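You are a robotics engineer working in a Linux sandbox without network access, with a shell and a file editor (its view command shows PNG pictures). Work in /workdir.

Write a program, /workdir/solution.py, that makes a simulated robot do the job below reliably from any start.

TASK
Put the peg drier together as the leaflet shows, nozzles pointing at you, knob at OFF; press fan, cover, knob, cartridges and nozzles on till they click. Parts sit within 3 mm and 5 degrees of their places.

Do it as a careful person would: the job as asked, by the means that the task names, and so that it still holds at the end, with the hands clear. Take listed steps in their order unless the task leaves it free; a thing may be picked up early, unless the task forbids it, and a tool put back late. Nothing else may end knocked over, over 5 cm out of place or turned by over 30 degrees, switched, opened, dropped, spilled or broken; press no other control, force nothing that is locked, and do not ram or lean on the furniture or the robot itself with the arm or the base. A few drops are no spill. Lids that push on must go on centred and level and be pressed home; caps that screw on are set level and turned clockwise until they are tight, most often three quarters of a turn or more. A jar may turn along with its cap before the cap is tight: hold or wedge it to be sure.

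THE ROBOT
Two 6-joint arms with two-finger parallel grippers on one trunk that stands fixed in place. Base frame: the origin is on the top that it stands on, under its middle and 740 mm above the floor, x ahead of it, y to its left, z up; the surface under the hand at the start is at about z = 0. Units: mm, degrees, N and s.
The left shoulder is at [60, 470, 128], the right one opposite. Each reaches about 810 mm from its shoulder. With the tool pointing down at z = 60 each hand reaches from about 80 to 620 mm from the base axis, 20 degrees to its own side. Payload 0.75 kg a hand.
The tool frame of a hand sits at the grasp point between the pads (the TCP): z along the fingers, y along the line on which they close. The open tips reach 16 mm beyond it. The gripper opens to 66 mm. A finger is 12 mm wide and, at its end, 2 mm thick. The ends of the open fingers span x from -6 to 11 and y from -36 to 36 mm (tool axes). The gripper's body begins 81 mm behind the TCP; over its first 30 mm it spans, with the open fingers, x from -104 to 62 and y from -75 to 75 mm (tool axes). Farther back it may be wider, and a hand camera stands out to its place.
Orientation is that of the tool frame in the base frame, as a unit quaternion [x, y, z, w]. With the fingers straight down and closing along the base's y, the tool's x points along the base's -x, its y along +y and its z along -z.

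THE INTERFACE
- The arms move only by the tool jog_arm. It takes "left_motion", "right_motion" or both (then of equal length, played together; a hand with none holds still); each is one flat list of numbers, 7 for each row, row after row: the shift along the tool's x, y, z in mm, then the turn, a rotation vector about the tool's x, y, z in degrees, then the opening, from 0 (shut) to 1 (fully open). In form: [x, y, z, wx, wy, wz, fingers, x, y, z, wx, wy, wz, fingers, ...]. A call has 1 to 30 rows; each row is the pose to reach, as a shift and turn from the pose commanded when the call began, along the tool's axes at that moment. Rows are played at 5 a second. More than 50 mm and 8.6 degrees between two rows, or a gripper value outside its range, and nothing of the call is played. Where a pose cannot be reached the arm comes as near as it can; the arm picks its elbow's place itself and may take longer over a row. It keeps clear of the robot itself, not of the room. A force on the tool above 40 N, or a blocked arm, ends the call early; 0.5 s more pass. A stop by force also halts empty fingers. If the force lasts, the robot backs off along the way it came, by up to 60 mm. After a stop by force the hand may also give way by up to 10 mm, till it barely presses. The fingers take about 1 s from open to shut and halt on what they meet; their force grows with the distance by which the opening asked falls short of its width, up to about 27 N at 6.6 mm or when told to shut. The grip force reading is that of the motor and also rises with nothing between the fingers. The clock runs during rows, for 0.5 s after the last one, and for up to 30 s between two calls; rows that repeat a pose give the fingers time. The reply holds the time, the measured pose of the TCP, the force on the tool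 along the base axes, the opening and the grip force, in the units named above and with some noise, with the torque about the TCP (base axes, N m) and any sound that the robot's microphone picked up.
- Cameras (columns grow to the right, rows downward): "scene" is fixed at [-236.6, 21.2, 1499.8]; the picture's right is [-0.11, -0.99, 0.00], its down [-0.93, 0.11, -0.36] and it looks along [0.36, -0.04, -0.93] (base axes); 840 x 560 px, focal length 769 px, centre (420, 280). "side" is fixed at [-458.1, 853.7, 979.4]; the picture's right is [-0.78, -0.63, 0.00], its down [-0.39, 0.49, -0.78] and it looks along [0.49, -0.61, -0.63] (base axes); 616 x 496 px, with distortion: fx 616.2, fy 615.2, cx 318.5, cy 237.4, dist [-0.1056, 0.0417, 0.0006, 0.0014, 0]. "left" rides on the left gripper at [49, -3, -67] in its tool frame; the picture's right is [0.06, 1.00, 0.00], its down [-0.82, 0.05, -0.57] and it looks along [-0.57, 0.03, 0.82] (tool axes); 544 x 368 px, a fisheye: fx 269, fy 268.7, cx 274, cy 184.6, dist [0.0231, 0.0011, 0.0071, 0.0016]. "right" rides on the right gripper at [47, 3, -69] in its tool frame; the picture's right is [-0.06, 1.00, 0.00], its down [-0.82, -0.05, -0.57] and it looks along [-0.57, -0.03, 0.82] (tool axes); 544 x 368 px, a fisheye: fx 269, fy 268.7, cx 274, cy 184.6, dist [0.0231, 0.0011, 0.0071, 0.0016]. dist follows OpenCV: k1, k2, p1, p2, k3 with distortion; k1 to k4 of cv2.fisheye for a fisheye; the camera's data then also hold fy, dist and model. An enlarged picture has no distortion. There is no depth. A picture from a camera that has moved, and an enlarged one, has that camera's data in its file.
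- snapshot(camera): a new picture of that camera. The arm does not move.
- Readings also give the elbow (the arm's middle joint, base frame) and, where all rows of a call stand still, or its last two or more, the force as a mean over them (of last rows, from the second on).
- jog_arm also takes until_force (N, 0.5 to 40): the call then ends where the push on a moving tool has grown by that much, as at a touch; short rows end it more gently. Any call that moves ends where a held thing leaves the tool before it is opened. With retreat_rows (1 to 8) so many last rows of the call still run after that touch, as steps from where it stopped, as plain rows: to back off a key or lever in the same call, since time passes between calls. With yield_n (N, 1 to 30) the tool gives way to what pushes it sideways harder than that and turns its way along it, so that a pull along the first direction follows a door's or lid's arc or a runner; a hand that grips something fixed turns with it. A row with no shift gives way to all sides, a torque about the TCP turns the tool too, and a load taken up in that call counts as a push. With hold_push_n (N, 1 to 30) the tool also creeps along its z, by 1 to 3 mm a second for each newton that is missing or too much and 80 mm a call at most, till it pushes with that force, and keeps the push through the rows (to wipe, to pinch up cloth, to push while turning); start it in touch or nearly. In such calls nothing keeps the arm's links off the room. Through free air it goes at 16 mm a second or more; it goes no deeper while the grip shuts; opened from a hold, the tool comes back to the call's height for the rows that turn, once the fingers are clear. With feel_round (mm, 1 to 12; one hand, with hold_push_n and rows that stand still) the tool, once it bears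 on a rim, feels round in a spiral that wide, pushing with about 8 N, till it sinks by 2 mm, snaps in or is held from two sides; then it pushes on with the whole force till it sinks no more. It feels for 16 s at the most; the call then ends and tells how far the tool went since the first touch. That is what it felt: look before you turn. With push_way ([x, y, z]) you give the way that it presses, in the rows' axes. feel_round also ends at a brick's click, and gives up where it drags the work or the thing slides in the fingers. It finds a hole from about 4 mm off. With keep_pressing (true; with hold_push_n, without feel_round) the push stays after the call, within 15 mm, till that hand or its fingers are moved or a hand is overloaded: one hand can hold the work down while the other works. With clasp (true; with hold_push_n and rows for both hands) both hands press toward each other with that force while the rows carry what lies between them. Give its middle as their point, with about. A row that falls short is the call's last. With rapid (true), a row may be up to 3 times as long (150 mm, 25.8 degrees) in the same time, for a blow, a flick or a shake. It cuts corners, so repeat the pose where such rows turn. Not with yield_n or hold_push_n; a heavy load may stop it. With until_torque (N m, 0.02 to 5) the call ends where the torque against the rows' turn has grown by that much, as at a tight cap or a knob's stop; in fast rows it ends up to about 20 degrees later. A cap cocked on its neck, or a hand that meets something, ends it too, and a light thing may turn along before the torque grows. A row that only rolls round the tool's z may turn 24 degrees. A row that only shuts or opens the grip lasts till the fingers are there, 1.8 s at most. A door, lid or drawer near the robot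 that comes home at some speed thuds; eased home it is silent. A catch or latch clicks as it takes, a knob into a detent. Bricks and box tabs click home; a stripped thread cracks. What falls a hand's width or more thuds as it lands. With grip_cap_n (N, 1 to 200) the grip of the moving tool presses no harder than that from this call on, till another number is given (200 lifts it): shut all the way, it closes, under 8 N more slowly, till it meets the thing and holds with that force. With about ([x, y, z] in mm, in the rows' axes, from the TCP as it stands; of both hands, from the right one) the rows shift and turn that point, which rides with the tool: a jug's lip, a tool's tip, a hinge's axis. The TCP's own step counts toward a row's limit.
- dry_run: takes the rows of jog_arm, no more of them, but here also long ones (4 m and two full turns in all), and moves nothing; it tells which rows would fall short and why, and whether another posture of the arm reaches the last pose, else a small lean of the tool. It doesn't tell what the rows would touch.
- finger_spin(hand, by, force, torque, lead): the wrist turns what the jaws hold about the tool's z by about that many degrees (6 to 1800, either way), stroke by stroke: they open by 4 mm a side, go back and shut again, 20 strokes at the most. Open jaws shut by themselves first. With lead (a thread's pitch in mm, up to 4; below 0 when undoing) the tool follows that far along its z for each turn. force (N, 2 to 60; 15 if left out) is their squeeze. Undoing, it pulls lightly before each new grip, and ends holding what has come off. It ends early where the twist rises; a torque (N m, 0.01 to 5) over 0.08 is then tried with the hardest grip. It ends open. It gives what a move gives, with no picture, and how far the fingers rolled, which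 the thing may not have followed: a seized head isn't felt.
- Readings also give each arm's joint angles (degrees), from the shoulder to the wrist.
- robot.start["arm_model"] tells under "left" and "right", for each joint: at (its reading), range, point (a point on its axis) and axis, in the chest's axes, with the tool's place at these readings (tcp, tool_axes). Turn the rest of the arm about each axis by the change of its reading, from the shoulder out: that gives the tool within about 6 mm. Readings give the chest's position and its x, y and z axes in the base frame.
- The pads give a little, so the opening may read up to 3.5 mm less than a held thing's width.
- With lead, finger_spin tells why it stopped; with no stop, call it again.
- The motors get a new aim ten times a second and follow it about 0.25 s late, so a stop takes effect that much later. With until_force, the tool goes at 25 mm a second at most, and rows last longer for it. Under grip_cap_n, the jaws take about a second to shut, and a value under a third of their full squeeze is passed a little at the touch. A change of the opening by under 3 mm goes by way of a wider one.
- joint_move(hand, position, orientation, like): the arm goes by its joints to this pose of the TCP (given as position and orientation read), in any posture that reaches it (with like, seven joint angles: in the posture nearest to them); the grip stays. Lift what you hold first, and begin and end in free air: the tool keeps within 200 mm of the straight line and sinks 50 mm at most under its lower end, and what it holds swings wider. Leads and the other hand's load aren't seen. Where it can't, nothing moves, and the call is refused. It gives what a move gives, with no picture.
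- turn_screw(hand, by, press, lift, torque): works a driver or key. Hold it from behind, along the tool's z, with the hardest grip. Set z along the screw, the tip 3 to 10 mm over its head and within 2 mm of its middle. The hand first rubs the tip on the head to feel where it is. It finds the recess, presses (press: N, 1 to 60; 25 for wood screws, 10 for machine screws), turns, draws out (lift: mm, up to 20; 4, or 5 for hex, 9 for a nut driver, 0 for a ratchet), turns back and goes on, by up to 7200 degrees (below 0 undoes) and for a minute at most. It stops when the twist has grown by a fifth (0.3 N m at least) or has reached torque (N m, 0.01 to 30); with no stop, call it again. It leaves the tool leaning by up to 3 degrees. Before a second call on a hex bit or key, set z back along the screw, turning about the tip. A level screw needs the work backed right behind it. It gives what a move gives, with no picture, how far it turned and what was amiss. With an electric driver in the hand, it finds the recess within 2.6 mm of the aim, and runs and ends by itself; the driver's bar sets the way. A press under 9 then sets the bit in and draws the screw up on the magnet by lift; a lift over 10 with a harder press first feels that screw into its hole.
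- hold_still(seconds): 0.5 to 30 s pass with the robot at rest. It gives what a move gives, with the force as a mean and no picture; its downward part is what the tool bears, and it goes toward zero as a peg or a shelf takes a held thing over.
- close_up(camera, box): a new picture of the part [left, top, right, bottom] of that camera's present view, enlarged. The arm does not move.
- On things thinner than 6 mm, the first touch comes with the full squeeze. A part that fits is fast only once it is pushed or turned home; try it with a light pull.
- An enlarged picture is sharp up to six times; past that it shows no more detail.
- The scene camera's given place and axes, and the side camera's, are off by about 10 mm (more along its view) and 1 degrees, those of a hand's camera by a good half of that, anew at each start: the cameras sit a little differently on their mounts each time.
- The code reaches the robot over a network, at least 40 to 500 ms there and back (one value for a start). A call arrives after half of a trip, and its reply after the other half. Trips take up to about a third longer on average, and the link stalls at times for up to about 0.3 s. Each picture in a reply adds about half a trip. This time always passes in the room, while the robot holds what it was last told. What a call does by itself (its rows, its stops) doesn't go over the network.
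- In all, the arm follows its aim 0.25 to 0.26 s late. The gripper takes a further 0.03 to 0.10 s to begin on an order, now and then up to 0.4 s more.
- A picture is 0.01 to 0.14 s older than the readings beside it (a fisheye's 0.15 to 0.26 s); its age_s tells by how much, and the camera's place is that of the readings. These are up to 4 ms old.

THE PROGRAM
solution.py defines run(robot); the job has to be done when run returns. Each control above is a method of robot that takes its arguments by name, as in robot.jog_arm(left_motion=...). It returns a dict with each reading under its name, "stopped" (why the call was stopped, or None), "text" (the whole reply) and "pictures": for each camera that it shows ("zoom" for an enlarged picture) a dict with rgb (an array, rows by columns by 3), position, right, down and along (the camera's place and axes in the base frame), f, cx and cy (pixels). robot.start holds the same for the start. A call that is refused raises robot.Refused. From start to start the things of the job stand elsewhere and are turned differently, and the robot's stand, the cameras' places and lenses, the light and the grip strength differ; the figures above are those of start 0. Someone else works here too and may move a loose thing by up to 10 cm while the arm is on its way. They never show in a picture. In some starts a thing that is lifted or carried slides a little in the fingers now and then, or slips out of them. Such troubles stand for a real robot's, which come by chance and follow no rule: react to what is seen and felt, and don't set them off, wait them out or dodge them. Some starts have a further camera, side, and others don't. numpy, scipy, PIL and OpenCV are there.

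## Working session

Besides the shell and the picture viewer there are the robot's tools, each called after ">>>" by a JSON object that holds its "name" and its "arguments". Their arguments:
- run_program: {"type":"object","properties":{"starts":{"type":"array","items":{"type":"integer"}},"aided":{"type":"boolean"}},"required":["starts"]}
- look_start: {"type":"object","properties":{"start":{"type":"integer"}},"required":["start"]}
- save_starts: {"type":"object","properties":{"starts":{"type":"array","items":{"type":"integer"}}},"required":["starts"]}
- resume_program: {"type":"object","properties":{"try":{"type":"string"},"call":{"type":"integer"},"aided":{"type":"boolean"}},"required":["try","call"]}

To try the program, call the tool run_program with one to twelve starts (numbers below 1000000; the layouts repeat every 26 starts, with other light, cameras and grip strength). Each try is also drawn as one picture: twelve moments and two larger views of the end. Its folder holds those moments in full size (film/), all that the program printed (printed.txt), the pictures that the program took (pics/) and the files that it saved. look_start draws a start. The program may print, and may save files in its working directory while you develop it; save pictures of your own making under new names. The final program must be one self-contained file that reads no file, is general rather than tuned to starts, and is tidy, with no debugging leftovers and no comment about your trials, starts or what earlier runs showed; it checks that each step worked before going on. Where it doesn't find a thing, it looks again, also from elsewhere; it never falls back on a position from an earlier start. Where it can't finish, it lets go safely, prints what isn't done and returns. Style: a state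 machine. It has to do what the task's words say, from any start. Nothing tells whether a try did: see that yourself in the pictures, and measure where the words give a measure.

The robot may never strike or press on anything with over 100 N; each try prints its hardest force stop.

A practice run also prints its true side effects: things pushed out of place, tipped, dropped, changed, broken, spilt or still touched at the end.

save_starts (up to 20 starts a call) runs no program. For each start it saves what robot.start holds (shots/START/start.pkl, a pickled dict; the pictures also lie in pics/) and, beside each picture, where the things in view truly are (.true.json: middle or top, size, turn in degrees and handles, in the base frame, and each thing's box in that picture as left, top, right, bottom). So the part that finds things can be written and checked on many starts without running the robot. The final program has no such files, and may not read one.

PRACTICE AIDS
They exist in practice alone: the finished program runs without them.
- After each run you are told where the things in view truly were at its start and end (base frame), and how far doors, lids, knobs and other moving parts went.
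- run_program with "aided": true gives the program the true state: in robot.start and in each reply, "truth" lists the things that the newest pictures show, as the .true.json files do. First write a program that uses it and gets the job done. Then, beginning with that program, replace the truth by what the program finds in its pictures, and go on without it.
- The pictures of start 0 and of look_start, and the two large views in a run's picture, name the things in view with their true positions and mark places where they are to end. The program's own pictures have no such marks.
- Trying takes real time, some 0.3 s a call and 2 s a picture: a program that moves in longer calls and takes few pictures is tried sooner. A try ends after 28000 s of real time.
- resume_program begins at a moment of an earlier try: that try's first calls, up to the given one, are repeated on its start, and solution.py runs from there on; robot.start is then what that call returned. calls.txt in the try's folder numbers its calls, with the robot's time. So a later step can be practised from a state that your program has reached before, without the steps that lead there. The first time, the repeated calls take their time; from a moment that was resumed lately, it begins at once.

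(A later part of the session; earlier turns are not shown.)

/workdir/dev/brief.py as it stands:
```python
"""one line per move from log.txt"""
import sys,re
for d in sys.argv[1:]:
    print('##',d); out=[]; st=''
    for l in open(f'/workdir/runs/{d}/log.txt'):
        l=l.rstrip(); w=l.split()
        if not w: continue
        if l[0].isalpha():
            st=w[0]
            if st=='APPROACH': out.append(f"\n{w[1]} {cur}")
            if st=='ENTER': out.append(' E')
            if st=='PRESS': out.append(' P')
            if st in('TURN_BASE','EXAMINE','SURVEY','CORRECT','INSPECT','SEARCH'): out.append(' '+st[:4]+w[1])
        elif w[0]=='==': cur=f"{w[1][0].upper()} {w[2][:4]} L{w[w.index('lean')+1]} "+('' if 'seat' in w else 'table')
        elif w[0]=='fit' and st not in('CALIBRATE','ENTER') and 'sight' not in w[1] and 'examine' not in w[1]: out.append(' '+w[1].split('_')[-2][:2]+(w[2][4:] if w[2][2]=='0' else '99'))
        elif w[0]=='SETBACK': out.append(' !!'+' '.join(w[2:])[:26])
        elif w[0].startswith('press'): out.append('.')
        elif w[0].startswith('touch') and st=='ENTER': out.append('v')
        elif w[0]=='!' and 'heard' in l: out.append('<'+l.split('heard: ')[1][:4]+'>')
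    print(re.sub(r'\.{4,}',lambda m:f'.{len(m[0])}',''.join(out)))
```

>>> {"name": "run_program", "arguments": {"starts": [57,59,54,63,66,74,77,65,71,52,55,58], "aided": true}}

```text
start 57: the program ran to its end; ended at 1460 s after 967 calls; force stops 0; side effects: none; picture: runs/023_start57/film.png
truly, at the start (base frame, mm): peg drier base middle [268.0, -17.0, 38.0], turned -91.0 degrees; air filter middle [294.0, 217.0, 13.0], turned -140.0 degrees; drip tray middle [450.0, 215.0, 8.0], turned -100.0 degrees; drip tray middle [492.0, 405.0, 8.0], turned 1.0 degrees; riser tube middle [506.0, 32.0, 82.0], turned -145.0 degrees; riser tube middle [578.0, -407.0, 82.0], turned 119.0 degrees; riser tube middle [274.0, -599.0, 18.0], turned 87.0 degrees; riser tube middle [415.0, -549.0, 82.0], turned 30.0 degrees; fan wheel middle [253.0, 411.0, 16.0], turned -33.0 degrees; filter cover middle [206.0, 259.0, 13.0], turned 14.0 degrees; timer knob middle [282.0, -328.0, 10.0], turned -132.0 degrees; scent cartridge middle [431.0, -126.0, 20.0], turned 176.0 degrees; scent cartridge middle [228.0, -215.0, 20.0], turned 47.0 degrees; air nozzle middle [289.0, -293.0, 23.0], turned 61.0 degrees; air nozzle middle [378.0, -324.0, 51.0], turned -104.0 degrees; air nozzle middle [244.0, -432.0, 43.0], turned -63.0 degrees
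truly, at the end (base frame, mm): peg drier base middle [268.0, -17.0, 38.0], turned -91.0 degrees; air filter middle [313.0, -17.0, 68.0], turned 40.0 degrees; drip tray middle [266.0, -137.0, 70.0], turned 89.0 degrees; drip tray middle [270.0, 102.0, 70.0], turned -90.0 degrees; riser tube middle [319.0, 102.0, 124.0], turned -175.0 degrees; riser tube middle [219.0, 103.0, 124.0], turned 148.0 degrees; riser tube middle [216.0, -137.0, 124.0], turned 88.0 degrees; riser tube middle [316.0, -138.0, 124.0], turned 119.0 degrees; fan wheel middle [313.0, -18.0, 58.0], turned 23.0 degrees; filter cover middle [313.0, -18.0, 75.0], turned 148.0 degrees; timer knob middle [216.0, -17.0, 73.0], turned -90.0 degrees; scent cartridge middle [263.0, 41.0, 83.0], turned 89.0 degrees; scent cartridge middle [262.0, -75.0, 82.0], turned -90.0 degrees; air nozzle middle [306.0, -138.0, 230.0], turned -91.0 degrees; air nozzle middle [209.0, 104.0, 230.0], turned -91.0 degrees; air nozzle middle [309.0, 102.0, 230.0], turned -92.0 degrees
The drier is put together. calls 967 t=1460 cpu=157 setbacks 8

start 59: the program ran to its end; ended at 1752 s after 1136 calls; force stops 0; side effects: none; picture: runs/023_start59/film.png
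truly, at the start (base frame, mm): peg drier base middle [312.0, 4.0, 38.0], turned -92.0 degrees; air filter middle [102.0, 103.0, 13.0], turned 106.0 degrees; drip tray middle [318.0, 228.0, 8.0], turned -87.0 degrees; drip tray middle [320.0, 328.0, 8.0], turned -92.0 degrees; riser tube middle [131.0, -184.0, 82.0], turned 34.0 degrees; riser tube middle [580.0, -291.0, 82.0], turned -72.0 degrees; riser tube middle [415.0, -405.0, 90.0], turned 19.0 degrees; riser tube middle [190.0, -280.0, 82.0], turned -75.0 degrees; fan wheel middle [321.0, 519.0, 16.0], turned 45.0 degrees; filter cover middle [153.0, 258.0, 13.0], turned 103.0 degrees; timer knob middle [251.0, -282.0, 10.0], turned -70.0 degrees; scent cartridge middle [187.0, -399.0, 20.0], turned -80.0 degrees; scent cartridge middle [487.0, -337.0, 20.0], turned -78.0 degrees; air nozzle middle [220.0, -208.0, 43.0], turned 82.0 degrees; air nozzle middle [320.0, -282.0, 51.0], turned -105.0 degrees; air nozzle middle [354.0, -376.0, 51.0], turned -2.0 degrees
truly, at the end (base frame, mm): peg drier base middle [312.0, 4.0, 38.0], turned -92.0 degrees; air filter middle [357.0, 2.0, 68.0], turned 142.0 degrees; drip tray middle [316.0, 124.0, 70.0], turned -92.0 degrees; drip tray middle [307.0, -117.0, 70.0], turned -92.0 degrees; riser tube middle [366.0, 122.0, 124.0], turned 33.0 degrees; riser tube middle [267.0, 125.0, 124.0], turned -72.0 degrees; riser tube middle [358.0, -118.0, 124.0], turned 46.0 degrees; riser tube middle [258.0, -114.0, 124.0], turned -167.0 degrees; fan wheel middle [357.0, 2.0, 58.0], turned -108.0 degrees; filter cover middle [357.0, 2.0, 75.0], turned -124.0 degrees; timer knob middle [260.0, 5.0, 73.0], turned -90.0 degrees; scent cartridge middle [305.0, -54.0,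 82.0], turned 88.0 degrees; scent cartridge middle [309.0, 62.0, 82.0], turned -92.0 degrees; air nozzle middle [248.0, -114.0, 230.0], turned -92.0 degrees; air nozzle middle [347.0, -118.0, 230.0], turned -93.0 degrees; air nozzle middle [257.0, 125.0, 230.0], turned -91.0 degrees
The drier is put together. calls 1136 t=1752 cpu=114 setbacks 3

start 54: the program ran to its end; ended at 1563 s after 1038 calls; force stops 0; side effects: none; picture: runs/023_start54/film.png
truly, at the start (base frame, mm): peg drier base middle [402.0, -58.0, 38.0], turned -97.0 degrees; air filter middle [546.0, 307.0, 13.0], turned -60.0 degrees; drip tray middle [525.0, 204.0, 8.0], turned -98.0 degrees; drip tray middle [298.0, 223.0, 8.0], turned -162.0 degrees; riser tube middle [582.0, -441.0, 82.0], turned -25.0 degrees; riser tube middle [583.0, -346.0, 82.0], turned 75.0 degrees; riser tube middle [433.0, -575.0, 82.0], turned 99.0 degrees; riser tube middle [282.0, -376.0, 18.0], turned -14.0 degrees; fan wheel middle [334.0, 372.0, 16.0], turned 119.0 degrees; filter cover middle [145.0, 22.0, 13.0], turned -32.0 degrees; timer knob middle [244.0, -264.0, 10.0], turned 165.0 degrees; scent cartridge middle [311.0, -457.0, 9.0], turned -175.0 degrees; scent cartridge middle [195.0, -214.0, 20.0], turned -59.0 degrees; air nozzle middle [370.0, -277.0, 51.0], turned -78.0 degrees; air nozzle middle [370.0, -332.0, 51.0], turned -105.0 degrees; air nozzle middle [403.0, -424.0, 51.0], turned 12.0 degrees
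truly, at the end (base frame, mm): peg drier base middle [402.0, -58.0, 38.0], turned -97.0 degrees; air filter middle [446.0, -64.0, 68.0], turned -127.0 degrees; drip tray middle [387.0, -177.0, 70.0], turned 83.0 degrees; drip tray middle [417.0, 61.0, 70.0], turned 83.0 degrees; riser tube middle [367.0, 67.0, 124.0], turned 88.0 degrees; riser tube middle [466.0, 55.0, 124.0], turned 172.0 degrees; riser tube middle [436.0, -184.0, 124.0], turned -161.0 degrees; riser tube middle [337.0, -171.0, 124.0], turned 174.0 degrees; fan wheel middle [446.0, -64.0, 58.0], turned -159.0 degrees; filter cover middle [446.0, -64.0, 75.0], turned -84.0 degrees; timer knob middle [350.0, -52.0, 73.0], turned -98.0 degrees; scent cartridge middle [389.0, -115.0, 83.0], turned 83.0 degrees; scent cartridge middle [404.0, 0.0, 82.0], turned 83.0 degrees; air nozzle middle [427.0, -182.0, 230.0], turned -97.0 degrees; air nozzle middle [357.0, 68.0, 230.0], turned -97.0 degrees; air nozzle middle [328.0, -172.0, 231.0], turned -95.0 degrees
The drier is put together. calls 1038 t=1563 cpu=97 setbacks 0

start 63: the program ran to its end; ended at 1364 s after 1099 calls; force stops 0; side effects: none; picture: runs/023_start63/film.png
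truly, at the start (base frame, mm): peg drier base middle [423.0, -64.0, 38.0], turned -90.0 degrees; air filter middle [215.0, 170.0, 13.0], turned -81.0 degrees; drip tray middle [77.0, 168.0, 8.0], turned -160.0 degrees; drip tray middle [411.0, 272.0, 8.0], turned 134.0 degrees; riser tube middle [604.0, -323.0, 82.0], turned 43.0 degrees; riser tube middle [238.0, -546.0, 18.0], turned 48.0 degrees; riser tube middle [566.0, -404.0, 82.0], turned -105.0 degrees; riser tube middle [589.0, -499.0, 82.0], turned 4.0 degrees; fan wheel middle [291.0, 410.0, 16.0], turned 83.0 degrees; filter cover middle [173.0, 14.0, 13.0], turned 146.0 degrees; timer knob middle [107.0, -265.0, 10.0], turned 41.0 degrees; scent cartridge middle [216.0, -348.0, 20.0], turned -57.0 degrees; scent cartridge middle [483.0, -523.0, 20.0], turned 126.0 degrees; air nozzle middle [370.0, -277.0, 51.0], turned -78.0 degrees; air nozzle middle [370.0, -332.0, 51.0], turned -105.0 degrees; air nozzle middle [370.0, -396.0, 51.0], turned -82.0 degrees
truly, at the end (base frame, mm): peg drier base middle [423.0, -64.0, 38.0], turned -90.0 degrees; air filter middle [467.0, -64.0, 68.0], turned -174.0 degrees; drip tray middle [422.0, -184.0, 70.0], turned 90.0 degrees; drip tray middle [424.0, 56.0, 70.0], turned 89.0 degrees; riser tube middle [472.0, -184.0, 124.0], turned 59.0 degrees; riser tube middle [372.0, -184.0, 124.0], turned -102.0 degrees; riser tube middle [473.0, 56.0, 124.0], turned -13.0 degrees; riser tube middle [373.0, 57.0, 124.0], turned 111.0 degrees; fan wheel middle [468.0, -64.0, 58.0], turned 143.0 degrees; filter cover middle [468.0, -64.0, 75.0], turned 101.0 degrees; timer knob middle [371.0, -63.0, 73.0], turned -88.0 degrees; scent cartridge middle [418.0, -6.0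, 82.0], turned 89.0 degrees; scent cartridge middle [417.0, -122.0, 82.0], turned 90.0 degrees; air nozzle middle [362.0, -183.0, 230.0], turned -91.0 degrees; air nozzle middle [363.0, 56.0, 230.0], turned -92.0 degrees; air nozzle middle [462.0, -184.0, 230.0], turned -89.0 degrees
The drier is put together. calls 1099 t=1364 cpu=102 setbacks 1

start 66: the program ran to its end; ended at 1367 s after 965 calls; force stops 0; side effects: none; picture: runs/023_start66/film.png
truly, at the start (base frame, mm): peg drier base middle [196.0, -26.0, 38.0], turned -99.0 degrees; air filter middle [229.0, 244.0, 13.0], turned -6.0 degrees; drip tray middle [394.0, 122.0, 8.0], turned -27.0 degrees; drip tray middle [574.0, 320.0, 8.0], turned 84.0 degrees; riser tube middle [570.0, -359.0, 82.0], turned 0.0 degrees; riser tube middle [49.0, -336.0, 82.0], turned 108.0 degrees; riser tube middle [567.0, -452.0, 82.0], turned -172.0 degrees; riser tube middle [442.0, -170.0, 82.0], turned -14.0 degrees; fan wheel middle [108.0, 350.0, 16.0], turned -178.0 degrees; filter cover middle [361.0, 388.0, 13.0], turned -129.0 degrees; timer knob middle [148.0, -234.0, 10.0], turned -178.0 degrees; scent cartridge middle [454.0, -79.0, 20.0], turned -114.0 degrees; scent cartridge middle [240.0, -499.0, 20.0], turned -178.0 degrees; air nozzle middle [259.0, -274.0, 43.0], turned 22.0 degrees; air nozzle middle [370.0, -332.0, 51.0], turned -105.0 degrees; air nozzle middle [370.0, -396.0, 51.0], turned -82.0 degrees
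truly, at the end (base frame, mm): peg drier base middle [196.0, -26.0, 38.0], turned -99.0 degrees; air filter middle [240.0, -32.0, 68.0], turned 116.0 degrees; drip tray middle [214.0, 93.0, 70.0], turned -98.0 degrees; drip tray middle [179.0, -144.0, 70.0], turned -99.0 degrees; riser tube middle [165.0, 100.0, 124.0], turned 97.0 degrees; riser tube middle [227.0, -153.0, 124.0], turned -110.0 degrees; riser tube middle [264.0, 85.0, 124.0], turned -149.0 degrees; riser tube middle [129.0, -137.0, 124.0], turned 23.0 degrees; fan wheel middle [240.0, -33.0, 58.0], turned -52.0 degrees; filter cover middle [240.0, -33.0, 75.0], turned -78.0 degrees; timer knob middle [145.0, -18.0, 73.0], turned -98.0 degrees; scent cartridge middle [182.0, -83.0, 82.0], turned 82.0 degrees; scent cartridge middle [200.0, 32.0, 82.0], turned 82.0 degrees; air nozzle middle [119.0, -135.0, 231.0], turned -98.0 degrees; air nozzle middle [254.0, 86.0, 230.0], turned -98.0 degrees; air nozzle middle [218.0, -151.0, 230.0], turned -99.0 degrees
The drier is put together. calls 965 t=1367 cpu=87 setbacks 5

start 74: the program ran to its end; ended at 1371 s after 1034 calls; force stops 0; side effects: none; picture: runs/023_start74/film.png
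truly, at the start (base frame, mm): peg drier base middle [284.0, -40.0, 38.0], turned -90.0 degrees; air filter middle [168.0, 291.0, 13.0], turned 96.0 degrees; drip tray middle [556.0, 362.0, 8.0], turned -109.0 degrees; drip tray middle [196.0, 189.0, 8.0], turned -88.0 degrees; riser tube middle [593.0, -518.0, 82.0], turned -130.0 degrees; riser tube middle [546.0, -280.0, 82.0], turned -16.0 degrees; riser tube middle [186.0, -353.0, 82.0], turned 26.0 degrees; riser tube middle [324.0, -484.0, 18.0], turned -144.0 degrees; fan wheel middle [470.0, 19.0, 16.0], turned 103.0 degrees; filter cover middle [391.0, 226.0, 13.0], turned -9.0 degrees; timer knob middle [133.0, -182.0, 10.0], turned 88.0 degrees; scent cartridge middle [464.0, -566.0, 20.0], turned 25.0 degrees; scent cartridge middle [642.0, -290.0, 20.0], turned 174.0 degrees; air nozzle middle [381.0, -249.0, 51.0], turned 82.0 degrees; air nozzle middle [220.0, -250.0, 43.0], turned -117.0 degrees; air nozzle middle [300.0, -366.0, 43.0], turned 92.0 degrees
truly, at the end (base frame, mm): peg drier base middle [284.0, -40.0, 38.0], turned -90.0 degrees; air filter middle [329.0, -39.0, 68.0], turned -113.0 degrees; drip tray middle [285.0, -159.0, 70.0], turned 90.0 degrees; drip tray middle [285.0, 81.0, 70.0], turned 90.0 degrees; riser tube middle [334.0, 80.0, 124.0], turned -24.0 degrees; riser tube middle [234.0, 80.0, 124.0], turned 73.0 degrees; riser tube middle [334.0, -159.0, 124.0], turned 11.0 degrees; riser tube middle [234.0, -159.0, 124.0], turned -74.0 degrees; fan wheel middle [329.0, -40.0, 58.0], turned 149.0 degrees; filter cover middle [329.0, -40.0, 75.0], turned 51.0 degrees; timer knob middle [232.0, -40.0, 73.0], turned -91.0 degrees; scent cartridge middle [279.0, 18.0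, 82.0], turned 90.0 degrees; scent cartridge middle [279.0, -98.0, 82.0], turned 91.0 degrees; air nozzle middle [223.0, -160.0, 230.0], turned -90.0 degrees; air nozzle middle [224.0, 80.0, 230.0], turned -90.0 degrees; air nozzle middle [324.0, -160.0, 230.0], turned -90.0 degrees
The drier is put together. calls 1034 t=1371 cpu=104 setbacks 1

start 77: the program ran to its end; ended at 1602 s after 1211 calls; force stops 0; side effects: none; picture: runs/023_start77/film.png
truly, at the start (base frame, mm): peg drier base middle [419.0, -41.0, 38.0], turned -91.0 degrees; air filter middle [563.0, 341.0, 13.0], turned 41.0 degrees; drip tray middle [175.0, 23.0, 8.0], turned -40.0 degrees; drip tray middle [241.0, 456.0, 8.0], turned -121.0 degrees; riser tube middle [648.0, -343.0, 82.0], turned -90.0 degrees; riser tube middle [542.0, -383.0, 82.0], turned 136.0 degrees; riser tube middle [298.0, -213.0, 18.0], turned -103.0 degrees; riser tube middle [306.0, -578.0, 82.0], turned -108.0 degrees; fan wheel middle [436.0, 181.0, 16.0], turned 27.0 degrees; filter cover middle [164.0, 295.0, 13.0], turned 45.0 degrees; timer knob middle [216.0, -248.0, 10.0], turned 88.0 degrees; scent cartridge middle [286.0, -351.0, 20.0], turned -82.0 degrees; scent cartridge middle [122.0, -264.0, 20.0], turned -30.0 degrees; air nozzle middle [370.0, -277.0, 51.0], turned -78.0 degrees; air nozzle middle [370.0, -332.0, 51.0], turned -105.0 degrees; air nozzle middle [370.0, -396.0, 51.0], turned -82.0 degrees
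truly, at the end (base frame, mm): peg drier base middle [419.0, -41.0, 38.0], turned -91.0 degrees; air filter middle [464.0, -42.0, 68.0], turned -35.0 degrees; drip tray middle [421.0, 79.0, 70.0], turned 89.0 degrees; drip tray middle [418.0, -161.0, 70.0], turned -91.0 degrees; riser tube middle [468.0, -162.0, 124.0], turned -61.0 degrees; riser tube middle [470.0, 78.0, 124.0], turned -104.0 degrees; riser tube middle [368.0, -161.0, 124.0], turned -28.0 degrees; riser tube middle [370.0, 79.0, 124.0], turned 42.0 degrees; fan wheel middle [464.0, -42.0, 58.0], turned 101.0 degrees; filter cover middle [464.0, -42.0, 75.0], turned -75.0 degrees; timer knob middle [367.0, -41.0, 73.0], turned -90.0 degrees; scent cartridge middle [413.0, -99.0, 82.0], turned -91.0 degrees; scent cartridge middle [415.0, 17.0, 83.0], turned -91.0 degrees; air nozzle middle [361.0, 79.0, 230.0], turned -91.0 degrees; air nozzle middle [458.0, -162.0, 230.0], turned -92.0 degrees; air nozzle middle [461.0, 77.0, 230.0], turned -91.0 degrees
The drier is put together. calls 1211 t=1602 cpu=108 setbacks 0

start 65: the simulator could not run this start; take another

start 71: the program ran to its end; ended at 1884 s after 1132 calls; force stops 0; side effects: none; picture: runs/023_start71/film.png
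truly, at the start (base frame, mm): peg drier base middle [344.0, 8.0, 38.0], turned -93.0 degrees; air filter middle [465.0, 380.0, 13.0], turned -101.0 degrees; drip tray middle [312.0, 289.0, 8.0], turned -123.0 degrees; drip tray middle [292.0, 431.0, 8.0], turned -101.0 degrees; riser tube middle [540.0, -297.0, 82.0], turned 112.0 degrees; riser tube middle [360.0, -466.0, 82.0], turned -177.0 degrees; riser tube middle [361.0, -222.0, 90.0], turned -86.0 degrees; riser tube middle [424.0, -526.0, 82.0], turned -90.0 degrees; fan wheel middle [145.0, 48.0, 16.0], turned 69.0 degrees; filter cover middle [150.0, 267.0, 13.0], turned 111.0 degrees; timer knob middle [114.0, -225.0, 10.0], turned 148.0 degrees; scent cartridge middle [186.0, -305.0, 20.0], turned -11.0 degrees; scent cartridge middle [624.0, -328.0, 20.0], turned -112.0 degrees; air nozzle middle [187.0, -106.0, 43.0], turned -4.0 degrees; air nozzle middle [273.0, -223.0, 43.0], turned 55.0 degrees; air nozzle middle [326.0, -333.0, 51.0], turned -82.0 degrees
truly, at the end (base frame, mm): peg drier base middle [344.0, 8.0, 38.0], turned -93.0 degrees; air filter middle [389.0, 6.0, 68.0], turned 167.0 degrees; drip tray middle [352.0, 128.0, 70.0], turned 87.0 degrees; drip tray middle [338.0, -112.0, 70.0], turned 87.0 degrees; riser tube middle [288.0, -108.0, 124.0], turned 158.0 degrees; riser tube middle [388.0, -114.0, 124.0], turned -149.0 degrees; riser tube middle [401.0, 126.0, 124.0], turned -14.0 degrees; riser tube middle [302.0, 131.0, 124.0], turned 41.0 degrees; fan wheel middle [389.0, 6.0, 58.0], turned 158.0 degrees; filter cover middle [389.0, 6.0, 75.0], turned 63.0 degrees; timer knob middle [293.0, 11.0, 73.0], turned -92.0 degrees; scent cartridge middle [336.0, -49.0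, 82.0], turned 87.0 degrees; scent cartridge middle [343.0, 67.0, 82.0], turned -93.0 degrees; air nozzle middle [291.0, 132.0, 230.0], turned -94.0 degrees; air nozzle middle [377.0, -114.0, 230.0], turned -93.0 degrees; air nozzle middle [277.0, -108.0, 230.0], turned -93.0 degrees
The drier is put together. calls 1132 t=1884 cpu=164 setbacks 9

start 52: the program ran to its end; ended at 1335 s after 919 calls; force stops 0; side effects: none; picture: runs/023_start52/film.png
truly, at the start (base frame, mm): peg drier base middle [405.0, -47.0, 38.0], turned -96.0 degrees; air filter middle [123.0, 237.0, 13.0], turned 171.0 degrees; drip tray middle [406.0, 193.0, 8.0], turned -104.0 degrees; drip tray middle [365.0, 343.0, 8.0], turned 111.0 degrees; riser tube middle [160.0, -155.0, 82.0], turned 82.0 degrees; riser tube middle [584.0, -320.0, 82.0], turned 12.0 degrees; riser tube middle [265.0, -411.0, 82.0], turned -24.0 degrees; riser tube middle [626.0, -523.0, 82.0], turned 66.0 degrees; fan wheel middle [233.0, 458.0, 16.0], turned 107.0 degrees; filter cover middle [183.0, 87.0, 13.0], turned 145.0 degrees; timer knob middle [224.0, -312.0, 10.0], turned -27.0 degrees; scent cartridge middle [224.0, -48.0, 20.0], turned -127.0 degrees; scent cartridge middle [175.0, -223.0, 20.0], turned -3.0 degrees; air nozzle middle [304.0, -317.0, 43.0], turned 98.0 degrees; air nozzle middle [391.0, -369.0, 51.0], turned -107.0 degrees; air nozzle middle [364.0, -436.0, 51.0], turned 118.0 degrees
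truly, at the end (base frame, mm): peg drier base middle [405.0, -47.0, 38.0], turned -96.0 degrees; air filter middle [449.0, -51.0, 68.0], turned -30.0 degrees; drip tray middle [392.0, -166.0, 70.0], turned 84.0 degrees; drip tray middle [418.0, 73.0, 70.0], turned -97.0 degrees; riser tube middle [468.0, 67.0, 124.0], turned 149.0 degrees; riser tube middle [368.0, 78.0, 124.0], turned 6.0 degrees; riser tube middle [441.0, -172.0, 124.0], turned -61.0 degrees; riser tube middle [342.0, -161.0, 124.0], turned 134.0 degrees; fan wheel middle [450.0, -52.0, 58.0], turned -111.0 degrees; filter cover middle [450.0, -52.0, 75.0], turned 108.0 degrees; timer knob middle [353.0, -41.0, 73.0], turned -98.0 degrees; scent cartridge middle [406.0, 12.0, 82.0], turned -96.0 degrees; scent cartridge middle [394.0, -104.0, 82.0], turned -97.0 degrees; air nozzle middle [458.0, 68.0, 230.0], turned -96.0 degrees; air nozzle middle [332.0, -159.0, 230.0], turned -96.0 degrees; air nozzle middle [431.0, -171.0, 230.0], turned -96.0 degrees
The drier is put together. calls 919 t=1335 cpu=65 setbacks 0

start 55: the program ran to its end; ended at 1439 s after 985 calls; force stops 0; side effects: none; picture: runs/023_start55/film.png
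truly, at the start (base frame, mm): peg drier base middle [407.0, -32.0, 38.0], turned -93.0 degrees; air filter middle [230.0, 340.0, 13.0], turned 28.0 degrees; drip tray middle [391.0, 204.0, 8.0], turned -78.0 degrees; drip tray middle [428.0, 298.0, 8.0], turned -91.0 degrees; riser tube middle [148.0, -85.0, 82.0], turned -155.0 degrees; riser tube middle [459.0, -519.0, 82.0], turned 42.0 degrees; riser tube middle [315.0, -499.0, 82.0], turned 166.0 degrees; riser tube middle [584.0, -328.0, 82.0], turned -104.0 degrees; fan wheel middle [146.0, 344.0, 16.0], turned -134.0 degrees; filter cover middle [132.0, 70.0, 13.0], turned 57.0 degrees; timer knob middle [108.0, -209.0, 10.0], turned -6.0 degrees; scent cartridge middle [535.0, -405.0, 20.0], turned 116.0 degrees; scent cartridge middle [263.0, -389.0, 20.0], turned -61.0 degrees; air nozzle middle [368.0, -246.0, 51.0], turned -80.0 degrees; air nozzle middle [367.0, -302.0, 51.0], turned -107.0 degrees; air nozzle middle [365.0, -366.0, 51.0], turned -84.0 degrees
truly, at the end (base frame, mm): peg drier base middle [407.0, -33.0, 38.0], turned -93.0 degrees; air filter middle [451.0, -35.0, 68.0], turned 129.0 degrees; drip tray middle [399.0, -152.0, 70.0], turned 87.0 degrees; drip tray middle [415.0, 87.0, 70.0], turned 86.0 degrees; riser tube middle [464.0, 85.0, 124.0], turned -83.0 degrees; riser tube middle [449.0, -156.0, 124.0], turned 101.0 degrees; riser tube middle [349.0, -149.0, 124.0], turned -107.0 degrees; riser tube middle [364.0, 90.0, 124.0], turned -18.0 degrees; fan wheel middle [452.0, -35.0, 58.0], turned 24.0 degrees; filter cover middle [452.0, -35.0, 75.0], turned 8.0 degrees; timer knob middle [355.0, -29.0, 73.0], turned -94.0 degrees; scent cartridge middle [405.0, 26.0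, 82.0], turned 86.0 degrees; scent cartridge middle [398.0, -90.0, 82.0], turned -94.0 degrees; air nozzle middle [339.0, -148.0, 230.0], turned -94.0 degrees; air nozzle middle [354.0, 91.0, 230.0], turned -94.0 degrees; air nozzle middle [440.0, -154.0, 230.0], turned -94.0 degrees
The drier is put together. calls 985 t=1439 cpu=99 setbacks 7

start 58: the program ran to its end; ended at 2769 s after 2087 calls; force stops 7, the hardest at 44 N; side effects: none; picture: runs/023_start58/film.png
truly, at the start (base frame, mm): peg drier base middle [354.0, 24.0, 38.0], turned -86.0 degrees; air filter middle [436.0, 465.0, 13.0], turned -77.0 degrees; drip tray middle [259.0, 267.0, 8.0], turned -72.0 degrees; drip tray middle [462.0, 306.0, 8.0], turned -62.0 degrees; riser tube middle [131.0, 80.0, 82.0], turned 116.0 degrees; riser tube middle [493.0, -269.0, 82.0], turned 98.0 degrees; riser tube middle [616.0, -422.0, 82.0], turned -173.0 degrees; riser tube middle [498.0, -418.0, 82.0], turned -83.0 degrees; fan wheel middle [44.0, 314.0, 16.0], turned -33.0 degrees; filter cover middle [93.0, 172.0, 13.0], turned 161.0 degrees; timer knob middle [161.0, -243.0, 10.0], turned 49.0 degrees; scent cartridge middle [79.0, -297.0, 20.0], turned 34.0 degrees; scent cartridge middle [256.0, -181.0, 20.0], turned -167.0 degrees; air nozzle middle [336.0, -190.0, 51.0], turned -5.0 degrees; air nozzle middle [309.0, -270.0, 51.0], turned -104.0 degrees; air nozzle middle [182.0, -335.0, 43.0], turned -71.0 degrees
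truly, at the end (base frame, mm): peg drier base middle [354.0, 25.0, 38.0], turned -86.0 degrees; air filter middle [399.0, 27.0, 68.0], turned 17.0 degrees; drip tray middle [347.0, 145.0, 70.0], turned -87.0 degrees; drip tray middle [363.0, -94.0, 70.0], turned 94.0 degrees; riser tube middle [396.0, 148.0, 124.0], turned 178.0 degrees; riser tube middle [412.0, -92.0, 124.0], turned 83.0 degrees; riser tube middle [296.0, 141.0, 124.0], turned -79.0 degrees; riser tube middle [312.0, -99.0, 124.0], turned -19.0 degrees; fan wheel middle [399.0, 28.0, 58.0], turned 150.0 degrees; filter cover middle [399.0, 28.0, 75.0], turned -151.0 degrees; timer knob middle [302.0, 21.0, 73.0], turned -87.0 degrees; scent cartridge middle [345.0, 82.0, 83.0], turned -85.0 degrees; scent cartridge middle [353.0, -33.0, 83.0], turned -86.0 degrees; air nozzle middle [302.0, -99.0, 230.0], turned -88.0 degrees; air nozzle middle [403.0, -91.0, 230.0], turned -89.0 degrees; air nozzle middle [386.0, 147.0, 230.0], turned -85.0 degrees
The drier is put together. calls 2087 t=2769 cpu=285 setbacks 16
```

```bash
cd /workdir; ls runs/023_start58 | head -20; python dev/brief.py 023_start58 | cut -c1-420; for s in 57 59 63 66 74 71 55; do echo "# $s"; grep "SETBACK\|heard: thud" runs/023_start$s/log.txt | cut -c1-110 | sed 's/SETBACK //; s/; the commanded pose.* #/ #/' | paste -s -d';' | sed 's/  */ /g'; done
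```

```text
calls.pkl
calls.txt
film
film.png
fits
log.txt
pics
printed.txt
solution.py
texts.txt
## 023_start58
 SURV#65 SEAR#76
#76 L fan L12  he99 ba90 Ev P<snap>. ch00 ch00
#113 L filt L12  he85 ba91 Ev P.. ch64 ch43
#150 L cove L12  he96 ba92 Evv P<snap>. ch99 ch27
#207 R cart L0  he85 ba89 Evvvv P<snap>. ch99 ch96
#278 R cart L25  he93 ba95 Evv P...<snap>.. ch99 ch94
#333 R knob L12  he93 ba85 Ev P<snap>. ch99 ch99
#370 L tray L0 table he93.
#402 R tray L0  he89 ba96 Ev P.. ch81 ch81 !!tray does not sit in its p SURV#440 SEAR#450
#450 R tray L0  he75 he93 ba94 Ev P.. ch97 ch83 !!tray does not sit in its p SURV#493 SEAR#505
#505 L tray L0 table !!tray is not where it was # SURV#511 SEAR#523
#523 L tray L0 table he94.
#554 R tray L0  he84 ba98 Evvvv !!in row 1 (right hand): the SURV#628 SEAR#639 he91.
#656 R tray L25  he84 ba89 Evvv !!in row 1 (right hand): the SURV#709 SEAR#721 he88.
#737 R tray L0  he84 ba97 Evvv !!in row 1 (right hand): the SURV#796 SEAR#808 he91.
#826 R tray L12  he79 he80 ba91 Evvvv he78 he77 ba94 Evvvvv !!in row 1 (right hand): the SURV#968 SEAR#979 he93.
#996 R tray L-12  he82 ba93 Evvvv !!in row 1 (right hand): the SURV#1061 SEAR#1073 he93.
#1089 R tray L12  he87 ba99 Evvvv he74 he73 ba97 Evvv !!in row 1 (right hand): the SURV#1222 SEAR#1232 he95.
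#1248 R tray L12  he84 ba99 Evvvv he83 ba99 Evvvvv he86 ba83 Evvvvv !!in row 1 (right hand): the SURV#1491 SEAR#1503 he95.
#1522 L tray L12  he99 ba99 Ev P.. ch99 ch99 !!tray can be brought to its SURV#1561 SEAR#1573
#1573 R tray L60  he85 ba93 Ev P.. ch81 ch78
#1610 R tube L-25  he95 se77 Ev P.. ch85 ch55
#1653 L tube L-12  he89 se68 Ev P.. ch98 ch57
#1700 R tube L-12  he97 se76 Ev P... ch99 ch55
#1741 R tube L-48  he87 se58 Evvv P.. ch91 ch58
#1810 R nozz L-25  he98 se99 Ev P.4<snap>.. ch90 ch51 CORR#1851. P. ch93 ch51
#1866 R nozz L-12 table he91.
#1895 L nozz L-12  he85 se98 Ev P.4<snap>.. ch91 ch21
#1938 R nozz L-25  he82 se91 Ev P...<snap>.. ch94 ch35 EXAM#1981
#1988 R nozz L-90 table he94.
#2017 R nozz L-48 table he84.
#2046 L nozz L-12  he94 se99 Ev P.<snap>.. ch92 ch21 INSP#2085
# 57
 the fan is not where it was #72; the tray does not sit in its place #424; no tray can be brought to its place #436
# 59
 the fan is not where it was #76; the filter does not sit in its place #175; stopped in row 10 (left hand): the held thing left the tool; the commanded pose is now the measured 
# 63
 no clear way for the right arm #801
# 66
 the fingers did not shut on the knob #307; a pose was out of reach #820; a pose was out of reach #838; a pose was out of reach #858; a pose was out of reach #876
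# 74
 the seat for the tube is not where it was #647
# 71
 the fingers did not shut on the cover #204; the tray does not sit in its place #538; no tray can be brought to its place #552; stopped in row 6 (left hand): the held thing left the tool; the commanded pose is now the measured o
# 55
 the tray does not sit in its place #538; no tray can be brought to its place #546
```

```bash
cd /workdir; ls; wc -l src/*.py
```

```text
build.py
dev
pics
runs
shots
solution.py
src
start0
top.py
v
   154 src/a_geometry.py
   185 src/b_models.py
   253 src/c_vision.py
   420 src/d_arm.py
   217 src/e_survey.py
   293 src/f_plan.py
    35 src/g_calibration.py
   554 src/h_job.py
  2111 total
```

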